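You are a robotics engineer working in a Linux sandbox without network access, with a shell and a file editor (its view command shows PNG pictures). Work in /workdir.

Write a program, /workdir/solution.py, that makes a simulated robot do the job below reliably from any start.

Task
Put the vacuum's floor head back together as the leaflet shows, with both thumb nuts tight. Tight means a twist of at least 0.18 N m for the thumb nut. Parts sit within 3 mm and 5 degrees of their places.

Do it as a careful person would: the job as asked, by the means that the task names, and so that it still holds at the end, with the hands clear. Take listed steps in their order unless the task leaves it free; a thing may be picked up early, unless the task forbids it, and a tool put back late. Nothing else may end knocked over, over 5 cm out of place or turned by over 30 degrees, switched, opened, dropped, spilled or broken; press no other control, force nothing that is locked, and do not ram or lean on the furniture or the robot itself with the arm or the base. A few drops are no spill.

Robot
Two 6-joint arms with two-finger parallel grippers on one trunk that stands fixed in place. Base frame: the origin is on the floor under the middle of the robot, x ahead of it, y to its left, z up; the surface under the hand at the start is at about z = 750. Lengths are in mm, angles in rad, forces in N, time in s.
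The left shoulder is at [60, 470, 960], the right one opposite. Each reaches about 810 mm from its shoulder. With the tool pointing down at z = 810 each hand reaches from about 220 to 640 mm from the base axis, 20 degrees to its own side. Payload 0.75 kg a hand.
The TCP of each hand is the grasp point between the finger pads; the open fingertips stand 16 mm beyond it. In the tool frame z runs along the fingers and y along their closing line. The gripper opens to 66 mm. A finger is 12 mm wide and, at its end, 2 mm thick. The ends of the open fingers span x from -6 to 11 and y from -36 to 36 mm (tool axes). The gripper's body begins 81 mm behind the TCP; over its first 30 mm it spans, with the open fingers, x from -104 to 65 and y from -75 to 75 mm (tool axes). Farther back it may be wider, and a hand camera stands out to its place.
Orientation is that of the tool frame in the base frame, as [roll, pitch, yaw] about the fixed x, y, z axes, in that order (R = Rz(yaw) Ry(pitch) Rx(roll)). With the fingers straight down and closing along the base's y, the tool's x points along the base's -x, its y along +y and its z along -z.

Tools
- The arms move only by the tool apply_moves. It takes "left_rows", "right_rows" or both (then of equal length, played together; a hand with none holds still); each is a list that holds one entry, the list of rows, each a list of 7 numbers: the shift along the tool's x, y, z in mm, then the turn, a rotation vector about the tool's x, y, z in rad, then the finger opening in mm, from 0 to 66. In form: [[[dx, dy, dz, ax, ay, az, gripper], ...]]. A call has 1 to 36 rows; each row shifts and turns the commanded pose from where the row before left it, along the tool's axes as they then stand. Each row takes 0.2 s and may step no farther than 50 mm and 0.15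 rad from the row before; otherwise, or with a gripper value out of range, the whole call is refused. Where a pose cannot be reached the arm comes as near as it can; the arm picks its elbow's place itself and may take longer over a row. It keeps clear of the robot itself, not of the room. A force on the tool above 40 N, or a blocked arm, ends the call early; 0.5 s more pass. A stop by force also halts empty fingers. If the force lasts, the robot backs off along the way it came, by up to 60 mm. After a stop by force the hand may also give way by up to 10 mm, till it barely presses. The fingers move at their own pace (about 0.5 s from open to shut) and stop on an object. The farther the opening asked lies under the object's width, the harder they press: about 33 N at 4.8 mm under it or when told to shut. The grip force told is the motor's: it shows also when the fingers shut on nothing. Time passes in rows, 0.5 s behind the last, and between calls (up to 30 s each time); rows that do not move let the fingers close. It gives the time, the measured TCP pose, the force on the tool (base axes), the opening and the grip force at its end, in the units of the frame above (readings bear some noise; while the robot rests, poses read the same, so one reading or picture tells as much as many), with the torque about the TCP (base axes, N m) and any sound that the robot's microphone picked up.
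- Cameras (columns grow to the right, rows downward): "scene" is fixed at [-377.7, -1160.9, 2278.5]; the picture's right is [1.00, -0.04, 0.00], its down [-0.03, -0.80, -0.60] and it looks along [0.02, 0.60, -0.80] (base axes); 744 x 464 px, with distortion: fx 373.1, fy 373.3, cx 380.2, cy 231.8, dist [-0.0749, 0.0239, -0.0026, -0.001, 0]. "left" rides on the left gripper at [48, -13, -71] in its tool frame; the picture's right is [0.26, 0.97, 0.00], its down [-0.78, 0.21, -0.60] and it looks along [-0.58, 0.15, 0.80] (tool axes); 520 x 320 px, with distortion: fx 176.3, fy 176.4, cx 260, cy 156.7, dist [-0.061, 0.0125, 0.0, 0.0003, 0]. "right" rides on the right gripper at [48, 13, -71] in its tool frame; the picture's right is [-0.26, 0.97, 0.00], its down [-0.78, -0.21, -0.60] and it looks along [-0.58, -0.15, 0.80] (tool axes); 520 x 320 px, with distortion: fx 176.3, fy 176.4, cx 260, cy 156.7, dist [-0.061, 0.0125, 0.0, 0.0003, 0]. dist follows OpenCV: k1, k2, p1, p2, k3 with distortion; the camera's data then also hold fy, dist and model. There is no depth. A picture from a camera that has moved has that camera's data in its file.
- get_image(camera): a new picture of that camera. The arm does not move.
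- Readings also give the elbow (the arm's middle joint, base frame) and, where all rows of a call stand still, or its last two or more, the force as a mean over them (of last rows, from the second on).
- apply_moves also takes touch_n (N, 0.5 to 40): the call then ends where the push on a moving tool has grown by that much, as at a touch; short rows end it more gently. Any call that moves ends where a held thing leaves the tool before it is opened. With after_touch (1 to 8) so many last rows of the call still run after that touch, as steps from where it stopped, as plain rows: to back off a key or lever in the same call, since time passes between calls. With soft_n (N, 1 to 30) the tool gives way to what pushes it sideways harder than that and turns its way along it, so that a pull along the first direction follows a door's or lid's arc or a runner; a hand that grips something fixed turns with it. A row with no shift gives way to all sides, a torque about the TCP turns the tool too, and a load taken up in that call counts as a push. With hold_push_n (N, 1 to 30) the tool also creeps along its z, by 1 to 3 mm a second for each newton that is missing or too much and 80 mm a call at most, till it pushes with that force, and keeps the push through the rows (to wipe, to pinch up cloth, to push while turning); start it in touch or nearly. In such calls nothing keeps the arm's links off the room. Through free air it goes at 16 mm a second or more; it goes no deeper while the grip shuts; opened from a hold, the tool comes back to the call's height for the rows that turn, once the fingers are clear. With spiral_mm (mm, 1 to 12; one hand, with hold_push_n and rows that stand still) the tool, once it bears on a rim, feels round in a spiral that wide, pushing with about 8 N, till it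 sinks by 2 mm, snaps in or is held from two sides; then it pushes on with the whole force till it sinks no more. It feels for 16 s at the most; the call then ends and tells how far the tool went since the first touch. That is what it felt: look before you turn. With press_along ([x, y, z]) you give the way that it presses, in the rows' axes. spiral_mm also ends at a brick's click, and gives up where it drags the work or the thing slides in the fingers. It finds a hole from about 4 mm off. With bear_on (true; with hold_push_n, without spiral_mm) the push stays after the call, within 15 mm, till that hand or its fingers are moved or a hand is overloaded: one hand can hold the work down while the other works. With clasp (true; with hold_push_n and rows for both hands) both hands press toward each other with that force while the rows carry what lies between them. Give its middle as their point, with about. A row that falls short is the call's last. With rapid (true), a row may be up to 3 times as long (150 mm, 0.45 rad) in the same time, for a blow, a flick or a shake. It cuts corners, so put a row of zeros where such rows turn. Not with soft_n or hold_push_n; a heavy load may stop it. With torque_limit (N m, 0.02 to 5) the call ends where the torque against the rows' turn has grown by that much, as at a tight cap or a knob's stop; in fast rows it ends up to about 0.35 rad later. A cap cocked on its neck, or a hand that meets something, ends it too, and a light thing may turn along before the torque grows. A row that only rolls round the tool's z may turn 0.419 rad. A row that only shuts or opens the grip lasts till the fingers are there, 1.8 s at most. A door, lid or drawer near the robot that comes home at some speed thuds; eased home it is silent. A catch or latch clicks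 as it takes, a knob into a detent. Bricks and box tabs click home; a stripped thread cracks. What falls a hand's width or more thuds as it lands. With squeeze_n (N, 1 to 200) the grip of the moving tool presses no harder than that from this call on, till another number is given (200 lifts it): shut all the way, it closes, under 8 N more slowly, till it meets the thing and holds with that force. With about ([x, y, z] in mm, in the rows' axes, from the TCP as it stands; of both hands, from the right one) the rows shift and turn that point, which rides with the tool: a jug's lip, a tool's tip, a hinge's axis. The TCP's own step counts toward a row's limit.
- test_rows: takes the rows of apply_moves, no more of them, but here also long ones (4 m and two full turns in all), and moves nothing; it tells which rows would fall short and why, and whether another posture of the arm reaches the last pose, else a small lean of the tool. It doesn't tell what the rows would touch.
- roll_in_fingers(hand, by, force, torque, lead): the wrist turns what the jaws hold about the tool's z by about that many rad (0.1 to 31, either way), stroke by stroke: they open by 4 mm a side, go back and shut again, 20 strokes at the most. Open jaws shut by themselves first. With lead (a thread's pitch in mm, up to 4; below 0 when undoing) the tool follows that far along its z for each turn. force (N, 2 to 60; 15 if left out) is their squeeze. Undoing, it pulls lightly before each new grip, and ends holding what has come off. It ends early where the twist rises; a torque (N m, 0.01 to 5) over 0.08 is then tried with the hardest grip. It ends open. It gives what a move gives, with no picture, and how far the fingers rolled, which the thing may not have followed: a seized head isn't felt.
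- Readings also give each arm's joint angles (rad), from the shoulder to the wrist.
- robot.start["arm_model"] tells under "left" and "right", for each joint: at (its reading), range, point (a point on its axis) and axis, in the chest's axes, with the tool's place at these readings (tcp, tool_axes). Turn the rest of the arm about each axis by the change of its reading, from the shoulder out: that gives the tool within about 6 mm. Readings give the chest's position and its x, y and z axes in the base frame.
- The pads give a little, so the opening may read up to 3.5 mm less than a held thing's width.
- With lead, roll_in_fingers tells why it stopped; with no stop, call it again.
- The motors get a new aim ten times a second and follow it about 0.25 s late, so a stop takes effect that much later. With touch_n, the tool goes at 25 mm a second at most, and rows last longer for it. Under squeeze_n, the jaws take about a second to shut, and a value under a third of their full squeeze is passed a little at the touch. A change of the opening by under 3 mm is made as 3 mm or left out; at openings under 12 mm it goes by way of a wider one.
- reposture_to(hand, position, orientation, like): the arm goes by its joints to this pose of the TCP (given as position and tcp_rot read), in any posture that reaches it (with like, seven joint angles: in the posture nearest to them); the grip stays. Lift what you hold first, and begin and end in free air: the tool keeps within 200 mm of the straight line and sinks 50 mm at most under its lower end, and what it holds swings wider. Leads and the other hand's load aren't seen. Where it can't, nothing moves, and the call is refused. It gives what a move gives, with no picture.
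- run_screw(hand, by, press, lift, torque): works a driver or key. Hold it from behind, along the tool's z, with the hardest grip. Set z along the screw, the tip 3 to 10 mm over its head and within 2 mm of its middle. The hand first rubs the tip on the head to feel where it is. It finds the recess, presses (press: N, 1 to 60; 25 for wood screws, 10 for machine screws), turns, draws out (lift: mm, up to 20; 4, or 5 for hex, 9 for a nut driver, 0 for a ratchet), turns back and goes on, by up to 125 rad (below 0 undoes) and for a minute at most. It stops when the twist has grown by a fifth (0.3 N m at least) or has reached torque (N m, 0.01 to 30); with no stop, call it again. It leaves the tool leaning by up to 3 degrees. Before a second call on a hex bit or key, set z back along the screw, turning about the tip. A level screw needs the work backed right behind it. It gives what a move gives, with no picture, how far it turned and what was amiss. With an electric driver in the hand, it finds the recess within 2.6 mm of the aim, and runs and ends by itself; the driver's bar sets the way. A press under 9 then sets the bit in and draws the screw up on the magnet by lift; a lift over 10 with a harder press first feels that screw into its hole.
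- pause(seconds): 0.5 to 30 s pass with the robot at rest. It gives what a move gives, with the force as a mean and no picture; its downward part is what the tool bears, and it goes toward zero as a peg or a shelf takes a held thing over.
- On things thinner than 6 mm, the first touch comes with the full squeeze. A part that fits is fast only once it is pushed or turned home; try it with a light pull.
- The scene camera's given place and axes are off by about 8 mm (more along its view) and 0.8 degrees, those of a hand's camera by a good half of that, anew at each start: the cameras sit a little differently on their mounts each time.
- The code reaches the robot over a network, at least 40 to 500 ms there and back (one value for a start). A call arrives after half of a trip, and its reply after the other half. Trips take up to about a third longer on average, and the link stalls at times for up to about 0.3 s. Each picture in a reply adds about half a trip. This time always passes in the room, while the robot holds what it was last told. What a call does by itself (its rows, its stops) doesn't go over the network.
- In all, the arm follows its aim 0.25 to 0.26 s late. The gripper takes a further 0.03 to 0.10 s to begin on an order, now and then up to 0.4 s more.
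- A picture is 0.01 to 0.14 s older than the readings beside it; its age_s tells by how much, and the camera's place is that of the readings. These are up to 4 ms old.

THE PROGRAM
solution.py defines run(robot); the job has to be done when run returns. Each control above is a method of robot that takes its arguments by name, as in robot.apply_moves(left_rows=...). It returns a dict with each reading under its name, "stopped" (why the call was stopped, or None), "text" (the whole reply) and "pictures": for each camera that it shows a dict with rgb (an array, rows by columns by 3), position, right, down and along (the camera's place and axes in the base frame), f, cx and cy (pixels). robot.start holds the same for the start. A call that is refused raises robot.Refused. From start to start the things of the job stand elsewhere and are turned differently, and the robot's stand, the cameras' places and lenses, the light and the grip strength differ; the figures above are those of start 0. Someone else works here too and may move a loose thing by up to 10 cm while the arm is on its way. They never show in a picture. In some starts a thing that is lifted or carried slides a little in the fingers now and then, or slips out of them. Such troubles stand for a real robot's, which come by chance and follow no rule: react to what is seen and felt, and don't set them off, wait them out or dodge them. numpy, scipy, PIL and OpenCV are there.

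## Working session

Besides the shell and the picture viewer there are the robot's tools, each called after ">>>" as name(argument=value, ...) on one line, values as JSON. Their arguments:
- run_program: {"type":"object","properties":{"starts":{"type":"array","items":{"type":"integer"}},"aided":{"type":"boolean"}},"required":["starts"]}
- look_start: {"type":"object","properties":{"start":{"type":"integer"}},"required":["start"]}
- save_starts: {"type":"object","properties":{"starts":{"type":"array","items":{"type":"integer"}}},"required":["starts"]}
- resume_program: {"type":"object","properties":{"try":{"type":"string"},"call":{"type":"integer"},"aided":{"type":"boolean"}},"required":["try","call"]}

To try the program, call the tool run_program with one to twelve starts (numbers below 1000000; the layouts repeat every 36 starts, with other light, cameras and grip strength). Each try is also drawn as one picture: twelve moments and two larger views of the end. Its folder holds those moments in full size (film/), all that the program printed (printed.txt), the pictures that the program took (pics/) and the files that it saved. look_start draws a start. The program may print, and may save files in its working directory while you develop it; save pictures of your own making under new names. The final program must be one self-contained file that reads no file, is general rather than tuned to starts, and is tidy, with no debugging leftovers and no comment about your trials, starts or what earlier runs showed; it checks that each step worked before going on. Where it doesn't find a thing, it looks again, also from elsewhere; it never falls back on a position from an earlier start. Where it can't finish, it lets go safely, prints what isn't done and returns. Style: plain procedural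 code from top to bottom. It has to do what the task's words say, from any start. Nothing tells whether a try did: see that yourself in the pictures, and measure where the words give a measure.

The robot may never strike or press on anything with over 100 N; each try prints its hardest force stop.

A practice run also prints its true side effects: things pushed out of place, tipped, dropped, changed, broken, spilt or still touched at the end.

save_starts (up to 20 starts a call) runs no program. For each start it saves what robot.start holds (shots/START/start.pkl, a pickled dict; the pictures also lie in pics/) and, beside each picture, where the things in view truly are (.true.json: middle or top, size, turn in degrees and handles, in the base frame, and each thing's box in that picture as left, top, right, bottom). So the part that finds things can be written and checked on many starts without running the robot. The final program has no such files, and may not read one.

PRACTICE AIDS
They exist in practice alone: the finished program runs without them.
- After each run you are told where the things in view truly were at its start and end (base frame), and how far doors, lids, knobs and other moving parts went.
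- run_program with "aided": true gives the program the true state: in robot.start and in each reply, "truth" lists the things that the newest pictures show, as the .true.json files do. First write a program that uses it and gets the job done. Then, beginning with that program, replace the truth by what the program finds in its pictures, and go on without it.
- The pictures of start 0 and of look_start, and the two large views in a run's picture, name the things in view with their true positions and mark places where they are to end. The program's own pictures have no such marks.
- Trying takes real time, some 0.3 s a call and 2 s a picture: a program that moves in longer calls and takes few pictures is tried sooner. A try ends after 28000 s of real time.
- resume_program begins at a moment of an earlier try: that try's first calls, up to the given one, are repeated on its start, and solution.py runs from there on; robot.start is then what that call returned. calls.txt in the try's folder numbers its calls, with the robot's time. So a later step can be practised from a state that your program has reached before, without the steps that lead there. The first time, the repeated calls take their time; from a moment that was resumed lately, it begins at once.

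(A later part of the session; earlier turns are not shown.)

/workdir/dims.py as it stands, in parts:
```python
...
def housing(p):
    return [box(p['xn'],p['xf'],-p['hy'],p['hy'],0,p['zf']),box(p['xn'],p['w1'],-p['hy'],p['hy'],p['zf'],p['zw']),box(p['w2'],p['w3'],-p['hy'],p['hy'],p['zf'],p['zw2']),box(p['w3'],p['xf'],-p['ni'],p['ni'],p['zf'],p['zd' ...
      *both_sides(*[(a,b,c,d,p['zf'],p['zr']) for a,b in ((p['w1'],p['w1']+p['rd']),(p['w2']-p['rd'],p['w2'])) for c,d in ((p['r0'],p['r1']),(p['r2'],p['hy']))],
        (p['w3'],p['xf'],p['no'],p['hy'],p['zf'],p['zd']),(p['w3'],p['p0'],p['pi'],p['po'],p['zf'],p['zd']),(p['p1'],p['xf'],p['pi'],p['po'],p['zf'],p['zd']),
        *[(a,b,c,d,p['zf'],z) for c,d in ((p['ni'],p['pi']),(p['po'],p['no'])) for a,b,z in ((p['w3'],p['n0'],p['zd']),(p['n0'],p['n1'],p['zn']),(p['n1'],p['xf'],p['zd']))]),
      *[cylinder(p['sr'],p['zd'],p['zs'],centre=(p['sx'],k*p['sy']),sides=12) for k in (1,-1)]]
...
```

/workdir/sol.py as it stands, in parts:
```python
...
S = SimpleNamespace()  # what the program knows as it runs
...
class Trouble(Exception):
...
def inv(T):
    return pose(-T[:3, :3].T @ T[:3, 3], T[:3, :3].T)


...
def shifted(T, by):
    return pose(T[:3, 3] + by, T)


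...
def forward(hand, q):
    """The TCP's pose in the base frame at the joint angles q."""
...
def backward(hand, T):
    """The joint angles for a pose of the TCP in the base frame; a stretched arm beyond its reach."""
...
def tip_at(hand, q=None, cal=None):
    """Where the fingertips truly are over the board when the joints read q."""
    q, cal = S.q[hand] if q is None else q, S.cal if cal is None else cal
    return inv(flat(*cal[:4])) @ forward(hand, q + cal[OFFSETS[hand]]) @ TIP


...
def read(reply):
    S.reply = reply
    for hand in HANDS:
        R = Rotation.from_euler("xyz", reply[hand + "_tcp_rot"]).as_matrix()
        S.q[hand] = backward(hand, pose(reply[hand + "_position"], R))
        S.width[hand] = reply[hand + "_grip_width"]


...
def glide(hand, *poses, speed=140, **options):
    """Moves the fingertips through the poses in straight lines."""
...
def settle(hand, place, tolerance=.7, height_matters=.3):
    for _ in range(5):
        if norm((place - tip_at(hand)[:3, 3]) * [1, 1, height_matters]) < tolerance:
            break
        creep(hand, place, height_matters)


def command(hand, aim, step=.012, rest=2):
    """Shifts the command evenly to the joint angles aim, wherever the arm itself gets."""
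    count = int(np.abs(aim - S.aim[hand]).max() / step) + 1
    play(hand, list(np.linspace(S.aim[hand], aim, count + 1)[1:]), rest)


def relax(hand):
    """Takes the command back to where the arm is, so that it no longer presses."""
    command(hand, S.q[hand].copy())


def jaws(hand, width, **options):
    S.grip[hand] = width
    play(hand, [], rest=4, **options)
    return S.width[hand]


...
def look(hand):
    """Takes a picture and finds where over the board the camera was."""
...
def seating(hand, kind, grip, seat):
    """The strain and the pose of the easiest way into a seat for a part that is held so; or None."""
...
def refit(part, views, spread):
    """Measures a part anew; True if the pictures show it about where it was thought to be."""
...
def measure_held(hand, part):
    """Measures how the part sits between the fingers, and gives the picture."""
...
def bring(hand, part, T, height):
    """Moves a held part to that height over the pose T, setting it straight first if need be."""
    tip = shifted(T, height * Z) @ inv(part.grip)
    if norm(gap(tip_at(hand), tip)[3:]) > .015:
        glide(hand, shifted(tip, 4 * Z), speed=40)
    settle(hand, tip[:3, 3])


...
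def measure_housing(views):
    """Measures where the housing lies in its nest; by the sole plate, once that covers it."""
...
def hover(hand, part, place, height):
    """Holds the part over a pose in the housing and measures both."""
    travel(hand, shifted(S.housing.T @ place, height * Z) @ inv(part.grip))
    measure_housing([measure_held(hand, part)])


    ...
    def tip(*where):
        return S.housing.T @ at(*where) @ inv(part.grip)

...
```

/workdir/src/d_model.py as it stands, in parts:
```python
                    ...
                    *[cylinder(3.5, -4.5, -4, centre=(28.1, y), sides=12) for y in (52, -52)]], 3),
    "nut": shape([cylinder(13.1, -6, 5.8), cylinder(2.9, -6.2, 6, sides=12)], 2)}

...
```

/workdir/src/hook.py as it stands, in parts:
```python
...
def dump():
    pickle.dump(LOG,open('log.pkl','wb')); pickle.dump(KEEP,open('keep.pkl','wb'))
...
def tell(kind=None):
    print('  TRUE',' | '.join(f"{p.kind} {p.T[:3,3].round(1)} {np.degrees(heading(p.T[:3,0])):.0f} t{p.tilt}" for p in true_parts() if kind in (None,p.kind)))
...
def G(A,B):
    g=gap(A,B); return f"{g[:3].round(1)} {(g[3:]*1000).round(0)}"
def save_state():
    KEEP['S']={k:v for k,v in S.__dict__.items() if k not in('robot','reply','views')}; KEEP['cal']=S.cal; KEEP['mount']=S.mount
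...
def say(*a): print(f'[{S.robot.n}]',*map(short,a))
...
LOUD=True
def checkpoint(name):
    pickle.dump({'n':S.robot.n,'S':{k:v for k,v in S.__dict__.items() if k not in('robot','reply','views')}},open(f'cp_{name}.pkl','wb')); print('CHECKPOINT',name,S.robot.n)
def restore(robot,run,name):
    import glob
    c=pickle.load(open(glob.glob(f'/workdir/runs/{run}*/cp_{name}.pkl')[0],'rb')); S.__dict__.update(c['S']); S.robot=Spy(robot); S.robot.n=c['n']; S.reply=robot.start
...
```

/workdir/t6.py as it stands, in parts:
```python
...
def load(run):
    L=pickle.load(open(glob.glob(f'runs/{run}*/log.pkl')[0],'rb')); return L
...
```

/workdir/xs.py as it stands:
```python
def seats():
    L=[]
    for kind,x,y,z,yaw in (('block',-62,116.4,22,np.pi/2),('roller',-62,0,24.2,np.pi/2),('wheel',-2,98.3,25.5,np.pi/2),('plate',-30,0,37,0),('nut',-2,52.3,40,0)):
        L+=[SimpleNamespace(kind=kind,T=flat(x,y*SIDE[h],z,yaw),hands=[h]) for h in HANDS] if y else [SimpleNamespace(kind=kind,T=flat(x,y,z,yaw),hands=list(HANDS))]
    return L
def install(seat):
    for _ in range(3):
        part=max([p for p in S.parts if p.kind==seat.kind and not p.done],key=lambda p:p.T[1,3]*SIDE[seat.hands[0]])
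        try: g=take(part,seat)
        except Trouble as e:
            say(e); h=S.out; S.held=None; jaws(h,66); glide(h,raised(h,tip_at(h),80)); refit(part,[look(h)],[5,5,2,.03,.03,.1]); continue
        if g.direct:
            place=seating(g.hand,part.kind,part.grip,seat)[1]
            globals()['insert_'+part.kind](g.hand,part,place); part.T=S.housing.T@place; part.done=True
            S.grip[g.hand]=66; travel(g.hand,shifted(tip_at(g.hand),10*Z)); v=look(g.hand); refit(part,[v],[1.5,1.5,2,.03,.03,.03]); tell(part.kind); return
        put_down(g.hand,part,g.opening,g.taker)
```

>>> resume_program(try="035_start0", call=300, aided=true)

```text
start 0: the program ran to its end; ended at 672 s after 9 calls; force stops 0; side effects: vac nut1 is still touched; picture: runs/036_start0/film.png
truly, at the start (base frame, mm): bearing block middle [371.0, 345.0, 777.0], turned 52.0 degrees; small wheel middle [303.0, -333.0, 779.0], turned -46.0 degrees; bearing block middle [304.0, 74.0, 777.0], turned 138.0 degrees; small wheel middle [625.0, -118.0, 779.0], turned 130.0 degrees; brush roller middle [575.0, 250.0, 775.0], turned -178.0 degrees; sole plate middle [530.0, -295.0, 774.0], turned -90.0 degrees; thumb nut middle [343.0, -408.0, 765.0], turned -4.0 degrees; thumb nut middle [422.0, -162.0, 765.0], turned 165.0 degrees; floor head housing middle [484.0, 0.0, 781.0], turned -90.0 degrees; vacuum repair board middle [485.0, 0.0, 764.0], turned -90.0 degrees
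truly, at the end (base frame, mm): bearing block middle [398.0, 116.0, 781.0], turned 89.0 degrees; small wheel middle [456.0, -98.0, 785.0], turned -90.0 degrees; bearing block middle [397.0, -117.0, 781.0], turned 90.0 degrees; small wheel middle [457.0, 98.0, 785.0], turned -90.0 degrees; brush roller middle [397.0, 1.0, 783.0], turned 90.0 degrees; sole plate middle [429.0, 0.0, 796.0], turned -91.0 degrees; thumb nut middle [316.0, -408.0, 765.0], turned -4.0 degrees; thumb nut middle [457.0, -52.0, 804.0], turned 116.0 degrees; floor head housing middle [458.0, 0.0, 781.0], turned -90.0 degrees; vacuum repair board middle [462.0, -1.0, 764.0], turned -91.0 degrees; floor head leaflet middle [798.0, -95.0, 883.0], turned -86.0 degrees; dice tower kit board middle [576.0, 0.0, 466.0], turned -90.0 degrees
[307] (0 0) [-0.2  0.7  2.3] [-12.  -3.   1.] -> [ 0.2  1.  -2.6] [  1. -19.  -1.]
   [309] apply_moves: the right tool went since the first touch: [1.3, 0.2, -5.9] | stopped in row 5 (right hand): it sank and bears again, or is held from two sides; the commanded pose is now the measured one
Traceback (most recent call last):
  File "solution.py", line 1321, in run
    play(h,[],rest=5,hold_push_n=8,spiral_mm=4); S.aim[h]=S.q[h].copy()
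    ~~~~^^^^^^^^^^^^^^^^^^^^^^^^^^^^^^^^^^^^^^^
  File "solution.py", line 187, in play
    raise Trouble(f"the {hand} arm was stopped: {reply['stopped'] or 'out of reach'}")
<run_path>.Trouble: the right arm was stopped: stopped in row 5 (right hand): it sank and bears again, or is held from two sides; the commanded pose is now the measured one
```

```bash
cd /workdir && cat > x8.py <<'EOF'
def seek(h,force=8,mm=4):
    r=S.robot.apply_moves(**{h+'_rows':[[[0,0,0,0,0,0,0]]*5]},hold_push_n=force,spiral_mm=mm); read(r); S.aim[h]=S.q[h].copy(); return r
def run(robot):
    global LOUD,VERB
    VERB=400
    try:
        restore(robot,'035','nut'); h='right'; seat=seats()[7]; part=S.held; LOUD=False
        place=seating(h,'nut',part.grip,seat)[1]
        for off in ((1.5,0),(0,1.5),(-1.5,0),(0,-1.5),(0,0),(2,2),(-2,-2),(2,-2),(-2,2),(0,0)):
            hover(h,part,place,24)
            T=shifted(S.housing.T@place,11*Z+np.r_[off,0])
            bring(h,part,T,3); measure_housing([measure_held(h,part)]); T=shifted(S.housing.T@place,11*Z); a=G(T,part.T)
            seek(h); measure_housing([measure_held(h,part)]); T=shifted(S.housing.T@place,11*Z)
            say(off,a,'->',G(T,part.T),part.grip[:3,3])
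            tell('nut'); checkpoint('on')
            relax(h); glide(h,shifted(tip_at(h),20*Z),speed=30)
    except Exception: traceback.print_exc(file=__import__('sys').stdout)
    save_state(); dump()
EOF
./mk xs.py x8.py
```

```text
(no output)
```

>>> resume_program(try="035_start0", call=300, aided=true)

```text
start 0: the program ran to its end; ended at 784 s after 62 calls; force stops 0; side effects: vac nut1 is still touched; picture: runs/037_start0/film.png
truly, at the start (base frame, mm): bearing block middle [371.0, 345.0, 777.0], turned 52.0 degrees; small wheel middle [303.0, -333.0, 779.0], turned -46.0 degrees; bearing block middle [304.0, 74.0, 777.0], turned 138.0 degrees; small wheel middle [625.0, -118.0, 779.0], turned 130.0 degrees; brush roller middle [575.0, 250.0, 775.0], turned -178.0 degrees; sole plate middle [530.0, -295.0, 774.0], turned -90.0 degrees; thumb nut middle [343.0, -408.0, 765.0], turned -4.0 degrees; thumb nut middle [422.0, -162.0, 765.0], turned 165.0 degrees; floor head housing middle [484.0, 0.0, 781.0], turned -90.0 degrees; vacuum repair board middle [485.0, 0.0, 764.0], turned -90.0 degrees
truly, at the end (base frame, mm): bearing block middle [398.0, 113.0, 786.0], turned 89.0 degrees; small wheel middle [454.0, -102.0, 794.0], turned -91.0 degrees; small wheel middle [457.0, 93.0, 788.0], turned -91.0 degrees; brush roller middle [396.0, -1.0, 792.0], turned 89.0 degrees; sole plate middle [428.0, -3.0, 803.0], turned -91.0 degrees; thumb nut middle [316.0, -408.0, 765.0], turned -4.0 degrees; thumb nut middle [451.0, -56.0, 825.0], turned 114.0 degrees; floor head housing middle [456.0, -5.0, 787.0], turned -91.0 degrees; vacuum repair board middle [462.0, -2.0, 764.0], turned -91.0 degrees; floor head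 leaflet middle [798.0, -95.0, 883.0], turned -86.0 degrees; dice tower kit board middle [576.0, 0.0, 466.0], turned -90.0 degrees
 the right tool went since the first touch: [-2.7, -2.8, -6.1] | stopped in row 5 (right hand): it sank and bears again, or is held from two sides; the commanded pose is now the measured one
[308] (1.50 0) [1.3 0.1 1.9] [-17.  18.   1.] -> [ 2.1  0.6 -8.5] [ 23. -22.   1.] [-4.83 -0.44  0.7 ]
  TRUE nut [-138.9 -408.5    6. ] -3 t0 | nut [ -6.1 -53.1  45. ] 116 t0
CHECKPOINT on 309
   [318] apply_moves: the right tool went since the first touch: [-1.0, -3.8, -6.1] | stopped in row 5 (right hand): it sank and bears again, or is held from two sides; the commanded pose is now the measured one
[319] (0 1.50) [0.1 1.6 2.3] [-1.  8. 11.] -> [ 2.1  0.3 -8.6] [ 23. -25.  14.] [-5.09 -0.48  0.64]
  TRUE nut [-138.9 -408.5    6. ] -3 t0 | nut [ -6.1 -53.1  45. ] 116 t0
CHECKPOINT on 320
   [332] apply_moves: the right tool went since the first touch: [2.2, -0.3, -6.4] | stopped in row 5 (right hand): it sank and bears again, or is held from two sides; the commanded pose is now the measured one
[333] (-1.50 0) [-2.5 -1.4  0.6] [-14.   6.   1.] -> [ 2.  -0.  -8.2] [ 14. -34. -13.] [-5.05 -0.52  0.08]
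  TRUE nut [-138.9 -408.5    6. ] -3 t0 | nut [ -6.1 -52.1  45. ] 114 t0
CHECKPOINT on 334
   [342] apply_moves: the right tool went since the first touch: [2.3, 0.8, -11.4] | stopped in row 5 (right hand): it sank and bears again, or is held from two sides; the commanded pose is now the measured one
[343] (0 -1.50) [ 0.7 -1.8  3. ] [-14.   7.   2.] -> [ 2.  -0.6 -8.2] [ 17. -33. -31.] [-5.05 -0.57  0.18]
  TRUE nut [-138.9 -408.5    6. ] -3 t0 | nut [ -6.1 -51.1  45. ] 113 t0
CHECKPOINT on 344
   [356] apply_moves: the right tool went since the first touch: [1.3, 0.5, -6.3] | stopped in row 5 (right hand): it sank and bears again, or is held from two sides; the commanded pose is now the measured one
[357] (0 0) [-0.9 -2.1 -1.1] [-23.  23.   4.] -> [ 1.5 -0.8 -7.5] [ 10. -24.  -4.] [-4.73 -0.5  -0.63]
  TRUE nut [-138.9 -408.5    6. ] -3 t0 | nut [ -6.1 -53.1  45. ] 114 t0
CHECKPOINT on 358
[362]      grid 0 [-3.2  0.4 -0.1] [ 1. -1.  4.] 1392 0.19 odd firm
Traceback (most recent call last):
  File "solution.py", line 1316, in run
    hover(h,part,place,24)
    ~~~~~^^^^^^^^^^^^^^^^^
  File "solution.py", line 1100, in hover
    measure_housing([measure_held(hand, part)])
    ~~~~~~~~~~~~~~~^^^^^^^^^^^^^^^^^^^^^^^^^^^^
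  File "solution.py", line 1094, in measure_housing
    raise Trouble("the housing is not in its nest")
<run_path>.Trouble: the housing is not in its nest
```

```bash
cd /workdir && cat runs/037*/printed.txt | cut -c1-200; grep -n "apply" runs/037*/calls.txt | tail -20
```

```text
   [307] apply_moves: the right tool went since the first touch: [-2.7, -2.8, -6.1] | stopped in row 5 (right hand): it sank and bears again, or is held from two sides; the commanded pose is now the m
[308] (1.50 0) [1.3 0.1 1.9] [-17.  18.   1.] -> [ 2.1  0.6 -8.5] [ 23. -22.   1.] [-4.83 -0.44  0.7 ]
  TRUE nut [-138.9 -408.5    6. ] -3 t0 | nut [ -6.1 -53.1  45. ] 116 t0
CHECKPOINT on 309
   [318] apply_moves: the right tool went since the first touch: [-1.0, -3.8, -6.1] | stopped in row 5 (right hand): it sank and bears again, or is held from two sides; the commanded pose is now the m
[319] (0 1.50) [0.1 1.6 2.3] [-1.  8. 11.] -> [ 2.1  0.3 -8.6] [ 23. -25.  14.] [-5.09 -0.48  0.64]
  TRUE nut [-138.9 -408.5    6. ] -3 t0 | nut [ -6.1 -53.1  45. ] 116 t0
CHECKPOINT on 320
   [332] apply_moves: the right tool went since the first touch: [2.2, -0.3, -6.4] | stopped in row 5 (right hand): it sank and bears again, or is held from two sides; the commanded pose is now the me
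[333] (-1.50 0) [-2.5 -1.4  0.6] [-14.   6.   1.] -> [ 2.  -0.  -8.2] [ 14. -34. -13.] [-5.05 -0.52  0.08]
  TRUE nut [-138.9 -408.5    6. ] -3 t0 | nut [ -6.1 -52.1  45. ] 114 t0
CHECKPOINT on 334
   [342] apply_moves: the right tool went since the first touch: [2.3, 0.8, -11.4] | stopped in row 5 (right hand): it sank and bears again, or is held from two sides; the commanded pose is now the me
[343] (0 -1.50) [ 0.7 -1.8  3. ] [-14.   7.   2.] -> [ 2.  -0.6 -8.2] [ 17. -33. -31.] [-5.05 -0.57  0.18]
  TRUE nut [-138.9 -408.5    6. ] -3 t0 | nut [ -6.1 -51.1  45. ] 113 t0
CHECKPOINT on 344
   [356] apply_moves: the right tool went since the first touch: [1.3, 0.5, -6.3] | stopped in row 5 (right hand): it sank and bears again, or is held from two sides; the commanded pose is now the mea
[357] (0 0) [-0.9 -2.1 -1.1] [-23.  23.   4.] -> [ 1.5 -0.8 -7.5] [ 10. -24.  -4.] [-4.73 -0.5  -0.63]
  TRUE nut [-138.9 -408.5    6. ] -3 t0 | nut [ -6.1 -53.1  45. ] 114 t0
CHECKPOINT on 358
[362]      grid 0 [-3.2  0.4 -0.1] [ 1. -1.  4.] 1392 0.19 odd firm
Traceback (most recent call last):
  File "solution.py", line 1316, in run
    hover(h,part,place,24)
    ~~~~~^^^^^^^^^^^^^^^^^
  File "solution.py", line 1100, in hover
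    measure_housing([measure_held(hand, part)])
    ~~~~~~~~~~~~~~~^^^^^^^^^^^^^^^^^^^^^^^^^^^^
  File "solution.py", line 1094, in measure_housing
    raise Trouble("the housing is not in its nest")
<run_path>.Trouble: the housing is not in its nest
332:332 727.9 s apply_moves
335:335 730.9 s apply_moves
336:336 733.0 s apply_moves
337:337 734.7 s apply_moves
339:339 737.2 s apply_moves
340:340 738.9 s apply_moves
342:342 754.3 s apply_moves
345:345 757.1 s apply_moves
346:346 759.2 s apply_moves
347:347 760.8 s apply_moves
349:349 763.2 s apply_moves
350:350 765.2 s apply_moves
351:351 766.9 s apply_moves
352:352 768.6 s apply_moves
353:353 770.2 s apply_moves
354:354 771.9 s apply_moves
356:356 776.8 s apply_moves
359:359 779.8 s apply_moves
360:360 781.9 s apply_moves
361:361 783.5 s apply_moves
```

```bash
cd /workdir && sed -i 's/"nut": shape(\[cylinder(13.1, -6, 5.8)/"nut": shape([cylinder(12.85, -6, 5.8)/' src/d_model.py && cat > x8.py <<'EOF'
def run(robot):
    global LOUD,VERB
    VERB=600
    try:
        restore(robot,'037','on'); h='right'; seat=seats()[7]; part=S.held; LOUD=False
        for k in range(6):
            t0=S.reply['clock']
            r=S.robot.roll_in_fingers(hand=h,by=6.28,lead=1,torque=.25); read(r); S.aim[h]=S.q[h].copy()
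            say(r['clock']-t0,tip_at(h)[:3,3],S.q[h][5],S.width[h],r[h+'_torque'],[k for k in r if not k.startswith(('left','right_j'))]); tell('nut')
            if r['stopped']: break
    except Exception: traceback.print_exc(file=__import__('sys').stdout)
    save_state(); dump()
EOF
./mk xs.py x8.py
```

```text
(no output)
```

>>> resume_program(try="037_start0", call=358, aided=true)

```text
start 0: the program ran to its end; ended at 809 s after 2 calls; force stops 0; side effects: vac nut1 is still touched; picture: runs/038_start0/film.png
truly, at the start (base frame, mm): bearing block middle [371.0, 345.0, 777.0], turned 52.0 degrees; small wheel middle [303.0, -333.0, 779.0], turned -46.0 degrees; bearing block middle [304.0, 74.0, 777.0], turned 138.0 degrees; small wheel middle [625.0, -118.0, 779.0], turned 130.0 degrees; brush roller middle [575.0, 250.0, 775.0], turned -178.0 degrees; sole plate middle [530.0, -295.0, 774.0], turned -90.0 degrees; thumb nut middle [343.0, -408.0, 765.0], turned -4.0 degrees; thumb nut middle [422.0, -162.0, 765.0], turned 165.0 degrees; floor head housing middle [484.0, 0.0, 781.0], turned -90.0 degrees; vacuum repair board middle [485.0, 0.0, 764.0], turned -90.0 degrees
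truly, at the end (base frame, mm): bearing block middle [397.0, 114.0, 781.0], turned 89.0 degrees; small wheel middle [454.0, -100.0, 785.0], turned -90.0 degrees; bearing block middle [394.0, -118.0, 781.0], turned 89.0 degrees; small wheel middle [456.0, 95.0, 785.0], turned -91.0 degrees; brush roller middle [395.0, 0.0, 783.0], turned 89.0 degrees; sole plate middle [427.0, -1.0, 796.0], turned -91.0 degrees; thumb nut middle [316.0, -408.0, 765.0], turned -4.0 degrees; thumb nut middle [455.0, -55.0, 804.0], turned -38.0 degrees; floor head housing middle [456.0, -3.0, 781.0], turned -91.0 degrees; vacuum repair board middle [462.0, -2.0, 764.0], turned -91.0 degrees; floor head leaflet middle [798.0, -95.0, 883.0], turned -86.0 degrees; dice tower kit board middle [576.0, 0.0, 466.0], turned -90.0 degrees
   [359] roll_in_fingers: fingers rolled: 2.67 | strokes: 5 | stopped: the arm has no room for the strokes
[359] 30.2 [ -3.74 -49.37  46.76] 3.1 25.1 (-0.28 -0.07 0.03) (stopped text clock right_position right_tcp_rot right_ft_force right_torque right_grip_width right_grasp_force right_elbow chest position chest axes fingers rolled strokes truth pictures)
  TRUE nut [-138.9 -408.5    6. ] -3 t0 | nut [ -6.1 -53.1  45. ] -37 t0
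```

```bash
cd /workdir && ls runs | tail -3 && python - <<'EOF'
import pickle
L=pickle.load(open('runs/038_start0/log.pkl','rb'))
for n,k,o in L: print(n,k); print(o['text'][:1500])
EOF
```

```text
036_start0
037_start0
038_start0
start {}
taken
roll_in_fingers {'hand': 'right', 'by': 6.28, 'lead': 1, 'torque': 0.25}
clock: 808.3
left_position: [336.7, 398.6, 977.4]
left_tcp_rot: [-3.077, 0.026, -3.11]
left_ft_force: [-0.3, -1.0, -1.0]
left_torque: [0.07, 0.01, 0.04]
left_grip_width: 65.9
left_grasp_force: 0.0
left_joint angles: [0.215, -0.225, 0.0, 2.098, 0.059, 1.229, 0.225]
left_elbow: [50.7, 472.0, 1266.0]
right_position: [454.7, -45.4, 819.5]
right_tcp_rot: [-3.112, 0.046, 0.894]
right_ft_force: [8.8, 11.2, 2.2]
right_torque: [-0.28, -0.07, 0.03]
right_grip_width: 25.1
right_grasp_force: 16.2
right_joint angles: [0.813, 1.061, 0.0, 0.627, 0.026, 1.499, 3.058]
right_elbow: [260.1, -258.9, 1054.0]
chest position: [0.1, -0.0, 960.0]
chest axes: [[1.0, 0.0, 0.0001], [0.0, 1.0, 0.0], [-0.0001, 0.0, 1.0]]
fingers rolled: 2.67
strokes: 5
stopped: the arm has no room for the strokes
get_image {'camera': 'scene'}
taken
```

View /workdir/runs/038_start0/film.png

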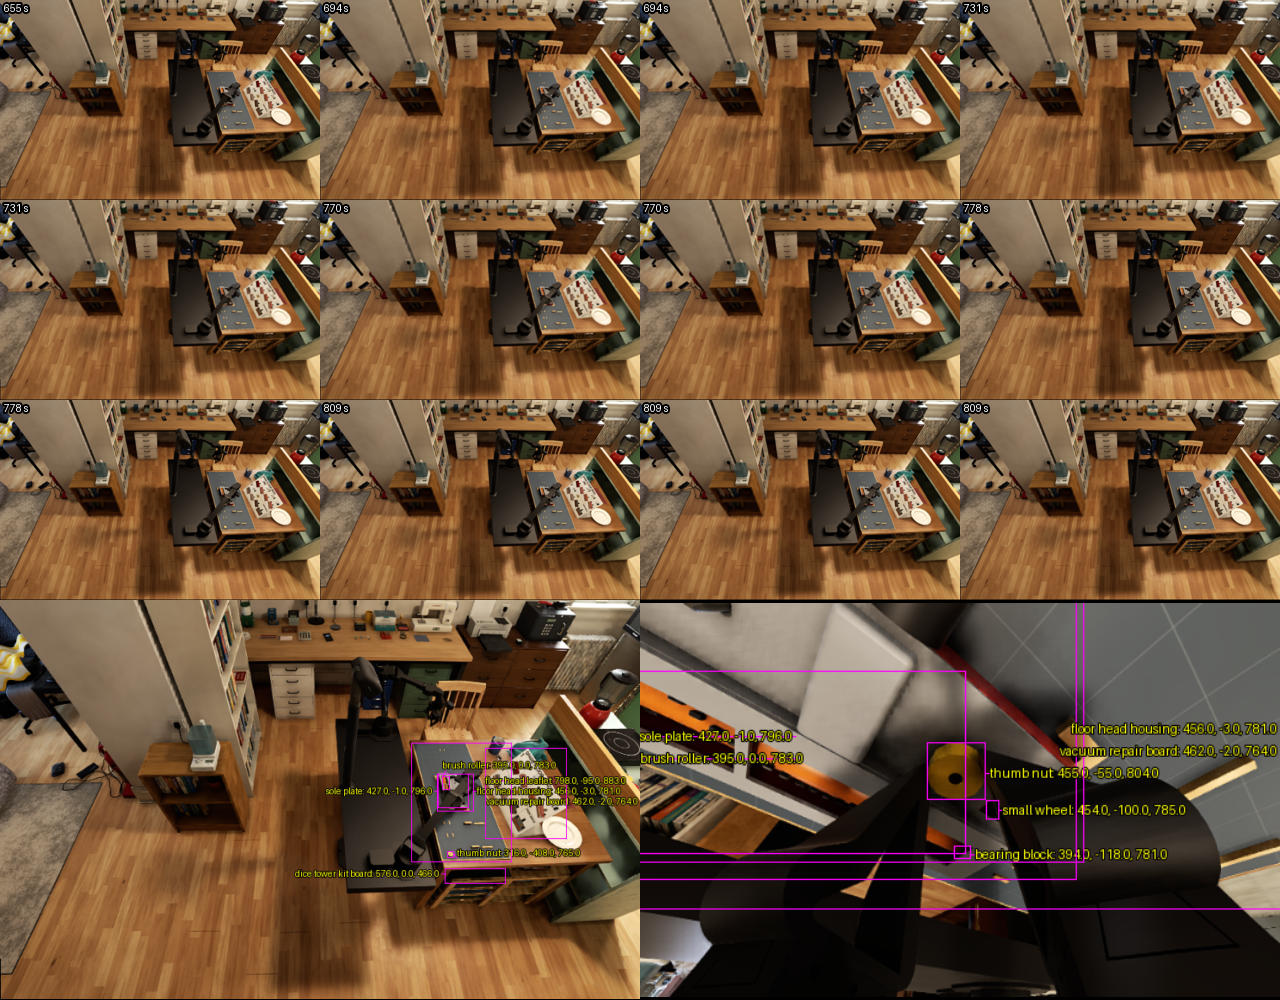

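```bash
cd /workdir && cat > x8.py <<'EOF'
def roll(h,by,step=.4,**o):
    n=int(abs(by)/step)+1
    r=S.robot.apply_moves(**{h+'_rows':[[[0,0,0,0,0,by/n,S.grip[h]]]*n+[[0,0,0,0,0,0,S.grip[h]]]*2]},**o); read(r)
    if r['stopped']: S.aim[h]=S.q[h].copy()
    else: S.aim[h]=S.aim[h]+by*np.eye(6)[5]
    return r
def run(robot):
    global LOUD,VERB
    VERB=600
    try:
        restore(robot,'037','on'); h='right'; seat=seats()[7]; part=S.held; LOUD=True
        say(S.q[h],part.grip[:3,3])
        for k in range(7):
            r=roll(h,2.7-S.q[h][5],.25,torque_limit=.15)
            say('turned',tip_at(h)[:3,3],S.q[h][5],(S.aim[h]-S.q[h])*1000,S.width[h],r[h+'_torque'],r[h+'_mean force']); tell('nut')
            if r['stopped']: break
            relax(h); jaws(h,36); S.held=None
            roll(h,-2.7-S.q[h][5]); v=look(h); part.T=shifted(S.housing.T@seat.T,3*Z); refit(part,[v],[2,2,2,.01,.01,0]); say('back',(inv(v.tip)@part.T)[:3,3],part.T[:3,3])
            T=tip_at(h); settle(h,part.T[:3,3]+T[:3,:3]@[3.5,0,1.5],.7,.7); jaws(h,0); say('  shut',(inv(tip_at(h))@part.T)[:3,3],S.width[h])
            checkpoint(f'k{k}')
    except Exception: traceback.print_exc(file=__import__('sys').stdout)
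    save_state(); dump()
EOF
./mk xs.py x8.py
```

```text
(no output)
```

>>> resume_program(try="037_start0", call=358, aided=true)

```text
start 0: the program ran to its end; ended at 892 s after 49 calls; force stops 0; side effects: vac nut1 is still touched; vac sole is still touched; picture: runs/039_start0/film.png
truly, at the start (base frame, mm): bearing block middle [371.0, 345.0, 777.0], turned 52.0 degrees; small wheel middle [303.0, -333.0, 779.0], turned -46.0 degrees; bearing block middle [304.0, 74.0, 777.0], turned 138.0 degrees; small wheel middle [625.0, -118.0, 779.0], turned 130.0 degrees; brush roller middle [575.0, 250.0, 775.0], turned -178.0 degrees; sole plate middle [530.0, -295.0, 774.0], turned -90.0 degrees; thumb nut middle [343.0, -408.0, 765.0], turned -4.0 degrees; thumb nut middle [422.0, -162.0, 765.0], turned 165.0 degrees; floor head housing middle [484.0, 0.0, 781.0], turned -90.0 degrees; vacuum repair board middle [485.0, 0.0, 764.0], turned -90.0 degrees
truly, at the end (base frame, mm): bearing block middle [397.0, 114.0, 781.0], turned 89.0 degrees; small wheel middle [454.0, -100.0, 785.0], turned -91.0 degrees; small wheel middle [456.0, 95.0, 785.0], turned -91.0 degrees; brush roller middle [395.0, 0.0, 783.0], turned 89.0 degrees; sole plate middle [427.0, -3.0, 797.0], turned -90.0 degrees; thumb nut middle [316.0, -408.0, 765.0], turned -4.0 degrees; thumb nut middle [455.0, -55.0, 800.0], turned -163.0 degrees; floor head housing middle [456.0, -3.0, 782.0], turned -91.0 degrees; vacuum repair board middle [462.0, -2.0, 764.0], turned -91.0 degrees; floor head leaflet middle [798.0, -95.0, 883.0], turned -86.0 degrees; dice tower kit board middle [576.0, 0.0, 466.0], turned -90.0 degrees
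[358] [0.82 1.08 0.6  0.01 1.52 0.05] [-4.73 -0.5  -0.63]
[359] turned [ -5.35 -49.41  42.28] 2.69 [ 0.84 -2.13  2.15 -2.78 -0.63  6.54] 23.5 (0.25 -0.32 0.14) (-5.3 -5.9 -1.49)
  TRUE nut [-138.9 -408.5    6. ] -3 t0 | nut [ -6.1 -53.1  45. ] -39 t0
[364]    refit nut [ 1.2 -1.2  2.9] [0. 1. 0.] 0.71 57
[364] back [-2.73 -0.01 -0.63] [ -5.02 -52.89  45.93]
[370]   shut [-6.33  0.72  4.39] 23.2
CHECKPOINT k0 370
[371] turned [ -3.08 -46.82  47.74] 2.70 [  2.24  14.72 -20.68  -0.92  11.87   5.25] 23.2 (-0.06 0.19 0.14) (2.32 2.05 2.03)
  TRUE nut [-138.9 -408.5    6. ] -3 t0 | nut [ -5.1 -53.1  44. ] 8 t0
[376]    refit nut [ 0.8 -1.4  1.4] [-1.  3.  0.] 0.79 57
[376] back [-3.88  1.31  6.7 ] [ -5.38 -53.07  44.39]
[382]   shut [-3.54 -0.3  -1.19] 23.5
CHECKPOINT k1 382
[383] turned [ -4.02 -50.12  42.57] 2.69 [ -1.58 -17.24   4.44  -3.59   3.    11.18] 23.5 (0.03 -0.15 0.11) (-5.0 -4.2 -0.03)
  TRUE nut [-138.9 -408.5    6. ] -3 t0 | nut [ -5.1 -53.1  43. ] 51 t0
[388]    refit nut [ 0.  -1.8  0.5] [-0.  3.  0.] 0.67 49
[388] back [-6.94 -3.77 -6.99] [ -6.2  -53.43  43.54]
[394]   shut [-3.68  0.29 -3.02] 24.8
CHECKPOINT k2 394
[395] turned [ -5.54 -49.62  38.93] 2.70 [ 3.05  5.21 -4.13  1.67  7.09 10.64] 24.6 (0.10 -0.10 0.14) (7.0 6.3 0.10)
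  TRUE nut [-138.9 -408.5    6. ] -3 t0 | nut [ -6.1 -52.1  42. ] 151 t0
[400]    refit nut [ 0.8 -1.2  0.3] [-1.  2. -0.] 0.75 57
[400] back [-4.15 -0.88 -6.06] [ -5.42 -52.86  43.33]
[406]   shut [-3.25  0.14 -7.92] 24.6
CHECKPOINT k3 406
   [407] apply_moves: stopped in row 22 (right hand): the torque grew by the amount asked; the commanded pose is now the measured one
Traceback (most recent call last):
  File "solution.py", line 1321, in run
    say('turned',tip_at(h)[:3,3],S.q[h][5],(S.aim[h]-S.q[h])*1000,S.width[h],r[h+'_torque'],r[h+'_mean force']); tell('nut')
                                                                                            ~^^^^^^^^^^^^^^^^^
KeyError: 'right_mean force'
```

```bash
cd /workdir && cat > x8.py <<'EOF'
def roll(h,by,step=.4,**o):
    n=int(abs(by)/step)+1
    r=S.robot.apply_moves(**{h+'_rows':[[[0,0,0,0,0,by/n,S.grip[h]]]*n+[[0,0,0,0,0,0,S.grip[h]]]*2]},**o); read(r)
    if r['stopped']: S.aim[h]=S.q[h].copy()
    else: S.aim[h]=S.aim[h]+by*np.eye(6)[5]
    return r
def run(robot):
    global LOUD,VERB
    VERB=600
    try:
        restore(robot,'037','on'); h='right'; seat=seats()[7]; part=S.held; LOUD=False
        say(S.q[h],part.grip[:3,3])
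        for k in range(9):
            r=roll(h,2.7-S.q[h][5],.25,torque_limit=.12)
            say('turned',tip_at(h)[:3,3],S.q[h][5],S.width[h],r[h+'_torque']); tell('nut')
            jaws(h,38); S.held=None; a=tip_at(h)[:3,3]
            roll(h,(-2.7 if not r['stopped'] else -1)-S.q[h][5]); v=look(h); part.T=shifted(S.housing.T@seat.T,3*Z); refit(part,[v],[2,2,2,.01,.01,0]); say('  open',a,'back',v.tip[:3,3],(inv(v.tip)@part.T)[:3,3],part.T[:3,3])
            for _ in range(6):
                if tip_at(h)[2,3]<41.5: break
                command(h,backward(h,shifted(forward(h,S.aim[h]),-2*Z))); say('  down',tip_at(h)[:3,3])
            jaws(h,0)
            if r['stopped']: break
        checkpoint('snug')
        for k in range(40):
            q=S.q[h][5]; r=roll(h,.03); say(k,f'{S.q[h][5]-q:.3f}',S.width[h],r[h+'_torque'],r[h+'_grasp_force'])
            if k%8==7: tell('nut')
    except Exception: traceback.print_exc(file=__import__('sys').stdout)
    save_state(); dump()
EOF
./mk xs.py x8.py
```

```text
(no output)
```

>>> resume_program(try="037_start0", call=358, aided=true)

```text
start 0: the program ran to its end; ended at 926 s after 79 calls; force stops 0; side effects: vac nut1 is still touched; picture: runs/040_start0/film.png
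truly, at the start (base frame, mm): bearing block middle [371.0, 345.0, 777.0], turned 52.0 degrees; small wheel middle [303.0, -333.0, 779.0], turned -46.0 degrees; bearing block middle [304.0, 74.0, 777.0], turned 138.0 degrees; small wheel middle [625.0, -118.0, 779.0], turned 130.0 degrees; brush roller middle [575.0, 250.0, 775.0], turned -178.0 degrees; sole plate middle [530.0, -295.0, 774.0], turned -90.0 degrees; thumb nut middle [343.0, -408.0, 765.0], turned -4.0 degrees; thumb nut middle [422.0, -162.0, 765.0], turned 165.0 degrees; floor head housing middle [484.0, 0.0, 781.0], turned -90.0 degrees; vacuum repair board middle [485.0, 0.0, 764.0], turned -90.0 degrees
truly, at the end (base frame, mm): bearing block middle [399.0, 115.0, 781.0], turned 89.0 degrees; small wheel middle [454.0, -100.0, 785.0], turned -91.0 degrees; bearing block middle [395.0, -117.0, 781.0], turned 89.0 degrees; small wheel middle [458.0, 95.0, 785.0], turned -91.0 degrees; brush roller middle [396.0, 2.0, 783.0], turned 89.0 degrees; sole plate middle [428.0, -1.0, 796.0], turned -91.0 degrees; thumb nut middle [316.0, -408.0, 765.0], turned -4.0 degrees; thumb nut middle [455.0, -54.0, 801.0], turned 14.0 degrees; floor head housing middle [457.0, -2.0, 781.0], turned -91.0 degrees; vacuum repair board middle [462.0, -2.0, 764.0], turned -91.0 degrees; floor head leaflet middle [798.0, -95.0, 883.0], turned -86.0 degrees; dice tower kit board middle [576.0, 0.0, 466.0], turned -90.0 degrees
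6 -51.26  43.03]
   [387] apply_moves: stopped in row 3 (right hand): the torque grew by the amount asked; the commanded pose is now the measured one
[387] turned [ -2.99 -51.03  35.71] -2.52 23.2 (-0.19 0.10 -0.17)
  TRUE nut [-138.9 -408.5    6. ] -3 t0 | nut [ -4.1 -51.1  42. ] 83 t0
[391]   open [ -1.79 -52.74  35.7 ] back [ -4.45 -55.03  36.44] [-3.08 -0.27 -6.57] [ -4.46 -51.68  42.88]
CHECKPOINT snug 392
[393] 0 0.033 23.5 (0.16 -0.14 0.12) 32.9
[394] 1 0.027 23.5 (0.21 -0.22 0.11) 32.7
[395] 2 0.030 23.5 (0.34 -0.51 0.13) 33.5
[396] 3 0.031 23.5 (0.24 -0.30 0.13) 32.8
[397] 4 0.027 23.5 (0.28 -0.35 0.09) 33.0
[398] 5 0.032 23.5 (0.23 -0.36 0.10) 33.0
[399] 6 0.033 23.5 (0.30 -0.33 0.12) 33.0
[400] 7 0.030 23.2 (0.38 -0.41 0.14) 33.2
  TRUE nut [-138.9 -408.5    6. ] -3 t0 | nut [ -5.1 -52.1  42. ] 69 t0
[402] 8 0.029 23.2 (-0.04 -0.34 0.14) 32.7
[403] 9 0.024 23.2 (-0.17 -0.10 0.14) 32.9
[404] 10 0.033 23.2 (0.13 -0.26 0.13) 33.3
[405] 11 0.026 23.2 (0.21 -0.45 0.09) 33.5
[406] 12 0.028 23.5 (-0.12 -0.10 0.11) 32.8
[407] 13 0.033 23.2 (0.10 -0.25 0.13) 33.3
[408] 14 0.028 23.2 (-0.07 -0.29 0.12) 32.8
[409] 15 0.035 23.2 (-0.11 -0.08 0.09) 33.4
  TRUE nut [-138.9 -408.5    6. ] -3 t0 | nut [ -5.1 -52.1  42. ] 55 t0
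[411] 16 0.030 23.2 (-0.16 -0.10 0.12) 32.7
[412] 17 0.028 23.2 (-0.16 -0.08 0.13) 33.4
[413] 18 0.030 23.2 (0.03 -0.15 0.12) 32.9
[414] 19 0.031 23.2 (-0.16 -0.15 0.11) 33.3
[415] 20 0.029 23.2 (-0.28 0.14 0.10) 32.6
[416] 21 0.030 23.2 (-0.20 -0.06 0.14) 33.5
[417] 22 0.028 23.2 (-0.17 -0.11 0.12) 33.3
[418] 23 0.031 23.2 (-0.13 0.03 0.15) 33.2
  TRUE nut [-138.9 -408.5    6. ] -3 t0 | nut [ -6.1 -52.1  42. ] 42 t0
[420] 24 0.032 23.2 (0.22 -0.36 0.12) 32.7
[421] 25 0.031 23.2 (-0.15 -0.09 0.09) 33.2
[422] 26 0.027 23.2 (-0.15 -0.08 0.11) 33.6
[423] 27 0.030 23.2 (-0.26 -0.22 0.15) 32.9
[424] 28 0.033 23.2 (-0.29 0.11 0.12) 33.1
[425] 29 0.031 23.2 (-0.11 0.12 0.11) 32.7
[426] 30 0.030 23.2 (-0.24 0.17 0.16) 33.2
[427] 31 0.025 23.2 (-0.14 -0.08 0.13) 33.2
  TRUE nut [-138.9 -408.5    6. ] -3 t0 | nut [ -6.1 -52.1  42. ] 29 t0
[429] 32 0.031 23.2 (-0.15 -0.04 0.16) 32.9
[430] 33 0.028 23.2 (-0.13 -0.06 0.16) 32.4
[431] 34 0.032 23.2 (0.15 -0.24 0.12) 33.5
[432] 35 0.031 23.2 (-0.11 0.24 0.11) 32.9
[433] 36 0.033 23.2 (0.18 0.00 0.12) 33.7
[434] 37 0.027 23.2 (-0.04 0.05 0.16) 32.5
[435] 38 0.033 23.0 (0.29 -0.15 0.10) 33.4
[436] 39 0.027 23.0 (-0.04 0.12 0.18) 32.6
  TRUE nut [-138.9 -408.5    6. ] -3 t0 | nut [ -6.1 -52.1  42. ] 15 t0
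```

```bash
cd /workdir && cat runs/040*/printed.txt | cut -c1-200
```

```text
[358] [0.82 1.08 0.6  0.01 1.52 0.05] [-4.73 -0.5  -0.63]
[359] turned [ -5.18 -48.64  42.34] 2.70 23.5 (-0.09 -0.15 0.15)
  TRUE nut [-138.9 -408.5    6. ] -3 t0 | nut [ -6.1 -52.1  45. ] -39 t0
[363]   open [ -5.48 -49.29  44.96] back [ -1.23 -54.09  44.02] [-3.88 -3.72 -0.47] [ -6.19 -52.15  44.87]
[364]   down [ -0.65 -52.84  40.03]
[366] turned [ -5.15 -49.17  38.97] 2.69 23.5 (0.18 -0.08 0.13)
  TRUE nut [-138.9 -408.5    6. ] -3 t0 | nut [ -6.1 -53.1  44. ] 6 t0
[370]   open [ -5.93 -49.69  37.08] back [ -1.23 -53.46  40.09] [-4.35 -2.4  -4.18] [ -5.74 -52.68  44.7 ]
[372] turned [ -4.63 -49.26  39.89] 2.70 23.5 (-0.03 0.09 0.14)
  TRUE nut [-138.9 -408.5    6. ] -3 t0 | nut [ -6.1 -53.1  43. ] 51 t0
[376]   open [ -5.81 -50.28  36.8 ] back [ -1.55 -52.76  42.93] [-3.5  -1.09 -1.22] [ -5.06 -53.05  44.52]
[377]   down [ -1.62 -52.51  43.06]
[378]   down [ -1.32 -52.21  41.66]
[379]   down [ -0.02 -51.02  41.38]
[381] turned [ -4.1  -47.34  38.7 ] 2.69 23.5 (-0.06 0.00 0.10)
  TRUE nut [-138.9 -408.5    6. ] -3 t0 | nut [ -5.1 -53.1  42. ] 96 t0
[385]   open [ -5.24 -47.87  38.55] back [ -2.17 -51.45  35.31] [-2.51 -0.81 -7.5 ] [ -4.06 -51.26  43.03]
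   [387] apply_moves: stopped in row 3 (right hand): the torque grew by the amount asked; the commanded pose is now the measured one
[387] turned [ -2.99 -51.03  35.71] -2.52 23.2 (-0.19 0.10 -0.17)
  TRUE nut [-138.9 -408.5    6. ] -3 t0 | nut [ -4.1 -51.1  42. ] 83 t0
[391]   open [ -1.79 -52.74  35.7 ] back [ -4.45 -55.03  36.44] [-3.08 -0.27 -6.57] [ -4.46 -51.68  42.88]
CHECKPOINT snug 392
[393] 0 0.033 23.5 (0.16 -0.14 0.12) 32.9
[394] 1 0.027 23.5 (0.21 -0.22 0.11) 32.7
[395] 2 0.030 23.5 (0.34 -0.51 0.13) 33.5
[396] 3 0.031 23.5 (0.24 -0.30 0.13) 32.8
[397] 4 0.027 23.5 (0.28 -0.35 0.09) 33.0
[398] 5 0.032 23.5 (0.23 -0.36 0.10) 33.0
[399] 6 0.033 23.5 (0.30 -0.33 0.12) 33.0
[400] 7 0.030 23.2 (0.38 -0.41 0.14) 33.2
  TRUE nut [-138.9 -408.5    6. ] -3 t0 | nut [ -5.1 -52.1  42. ] 69 t0
[402] 8 0.029 23.2 (-0.04 -0.34 0.14) 32.7
[403] 9 0.024 23.2 (-0.17 -0.10 0.14) 32.9
[404] 10 0.033 23.2 (0.13 -0.26 0.13) 33.3
[405] 11 0.026 23.2 (0.21 -0.45 0.09) 33.5
[406] 12 0.028 23.5 (-0.12 -0.10 0.11) 32.8
[407] 13 0.033 23.2 (0.10 -0.25 0.13) 33.3
[408] 14 0.028 23.2 (-0.07 -0.29 0.12) 32.8
[409] 15 0.035 23.2 (-0.11 -0.08 0.09) 33.4
  TRUE nut [-138.9 -408.5    6. ] -3 t0 | nut [ -5.1 -52.1  42. ] 55 t0
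[411] 16 0.030 23.2 (-0.16 -0.10 0.12) 32.7
[412] 17 0.028 23.2 (-0.16 -0.08 0.13) 33.4
[413] 18 0.030 23.2 (0.03 -0.15 0.12) 32.9
[414] 19 0.031 23.2 (-0.16 -0.15 0.11) 33.3
[415] 20 0.029 23.2 (-0.28 0.14 0.10) 32.6
[416] 21 0.030 23.2 (-0.20 -0.06 0.14) 33.5
[417] 22 0.028 23.2 (-0.17 -0.11 0.12) 33.3
[418] 23 0.031 23.2 (-0.13 0.03 0.15) 33.2
  TRUE nut [-138.9 -408.5    6. ] -3 t0 | nut [ -6.1 -52.1  42. ] 42 t0
[420] 24 0.032 23.2 (0.22 -0.36 0.12) 32.7
[421] 25 0.031 23.2 (-0.15 -0.09 0.09) 33.2
[422] 26 0.027 23.2 (-0.15 -0.08 0.11) 33.6
[423] 27 0.030 23.2 (-0.26 -0.22 0.15) 32.9
[424] 28 0.033 23.2 (-0.29 0.11 0.12) 33.1
[425] 29 0.031 23.2 (-0.11 0.12 0.11) 32.7
[426] 30 0.030 23.2 (-0.24 0.17 0.16) 33.2
[427] 31 0.025 23.2 (-0.14 -0.08 0.13) 33.2
  TRUE nut [-138.9 -408.5    6. ] -3 t0 | nut [ -6.1 -52.1  42. ] 29 t0
[429] 32 0.031 23.2 (-0.15 -0.04 0.16) 32.9
[430] 33 0.028 23.2 (-0.13 -0.06 0.16) 32.4
[431] 34 0.032 23.2 (0.15 -0.24 0.12) 33.5
[432] 35 0.031 23.2 (-0.11 0.24 0.11) 32.9
[433] 36 0.033 23.2 (0.18 0.00 0.12) 33.7
[434] 37 0.027 23.2 (-0.04 0.05 0.16) 32.5
[435] 38 0.033 23.0 (0.29 -0.15 0.10) 33.4
[436] 39 0.027 23.0 (-0.04 0.12 0.18) 32.6
  TRUE nut [-138.9 -408.5    6. ] -3 t0 | nut [ -6.1 -52.1  42. ] 15 t0
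```

```bash
cd /workdir && cat > x8.py <<'EOF'
def roll(h,by,step=.4,**o):
    n=int(abs(by)/step)+1
    r=S.robot.apply_moves(**{h+'_rows':[[[0,0,0,0,0,by/n,S.grip[h]]]*n+[[0,0,0,0,0,0,S.grip[h]]]*2]},**o); read(r)
    if r['stopped']: S.aim[h]=S.q[h].copy()
    else: S.aim[h]=S.aim[h]+by*np.eye(6)[5]
    return r
def run(robot):
    global LOUD,VERB
    VERB=600
    try:
        restore(robot,'040','snug'); h='right'; seat=seats()[7]; LOUD=False
        for stroke in range(4):
            hot=0
            while S.q[h][5]<2.6:
                q=S.q[h][5]; r=roll(h,.04 if hot else .2); t=r[h+'_torque'][2]; say(f'{S.q[h][5]:.2f} {S.q[h][5]-q:.3f}',S.width[h],t,r[h+'_grasp_force'])
                hot+= t>.2 or hot>0
                if hot%8==1: tell('nut')
                if hot>30: break
            tell('nut')
            if hot: break
            jaws(h,38); roll(h,-2.7-S.q[h][5]); jaws(h,0); checkpoint(f'k{stroke}')
    except Exception: traceback.print_exc(file=__import__('sys').stdout)
    save_state(); dump()
EOF
./mk xs.py x8.py
```

```text
(no output)
```

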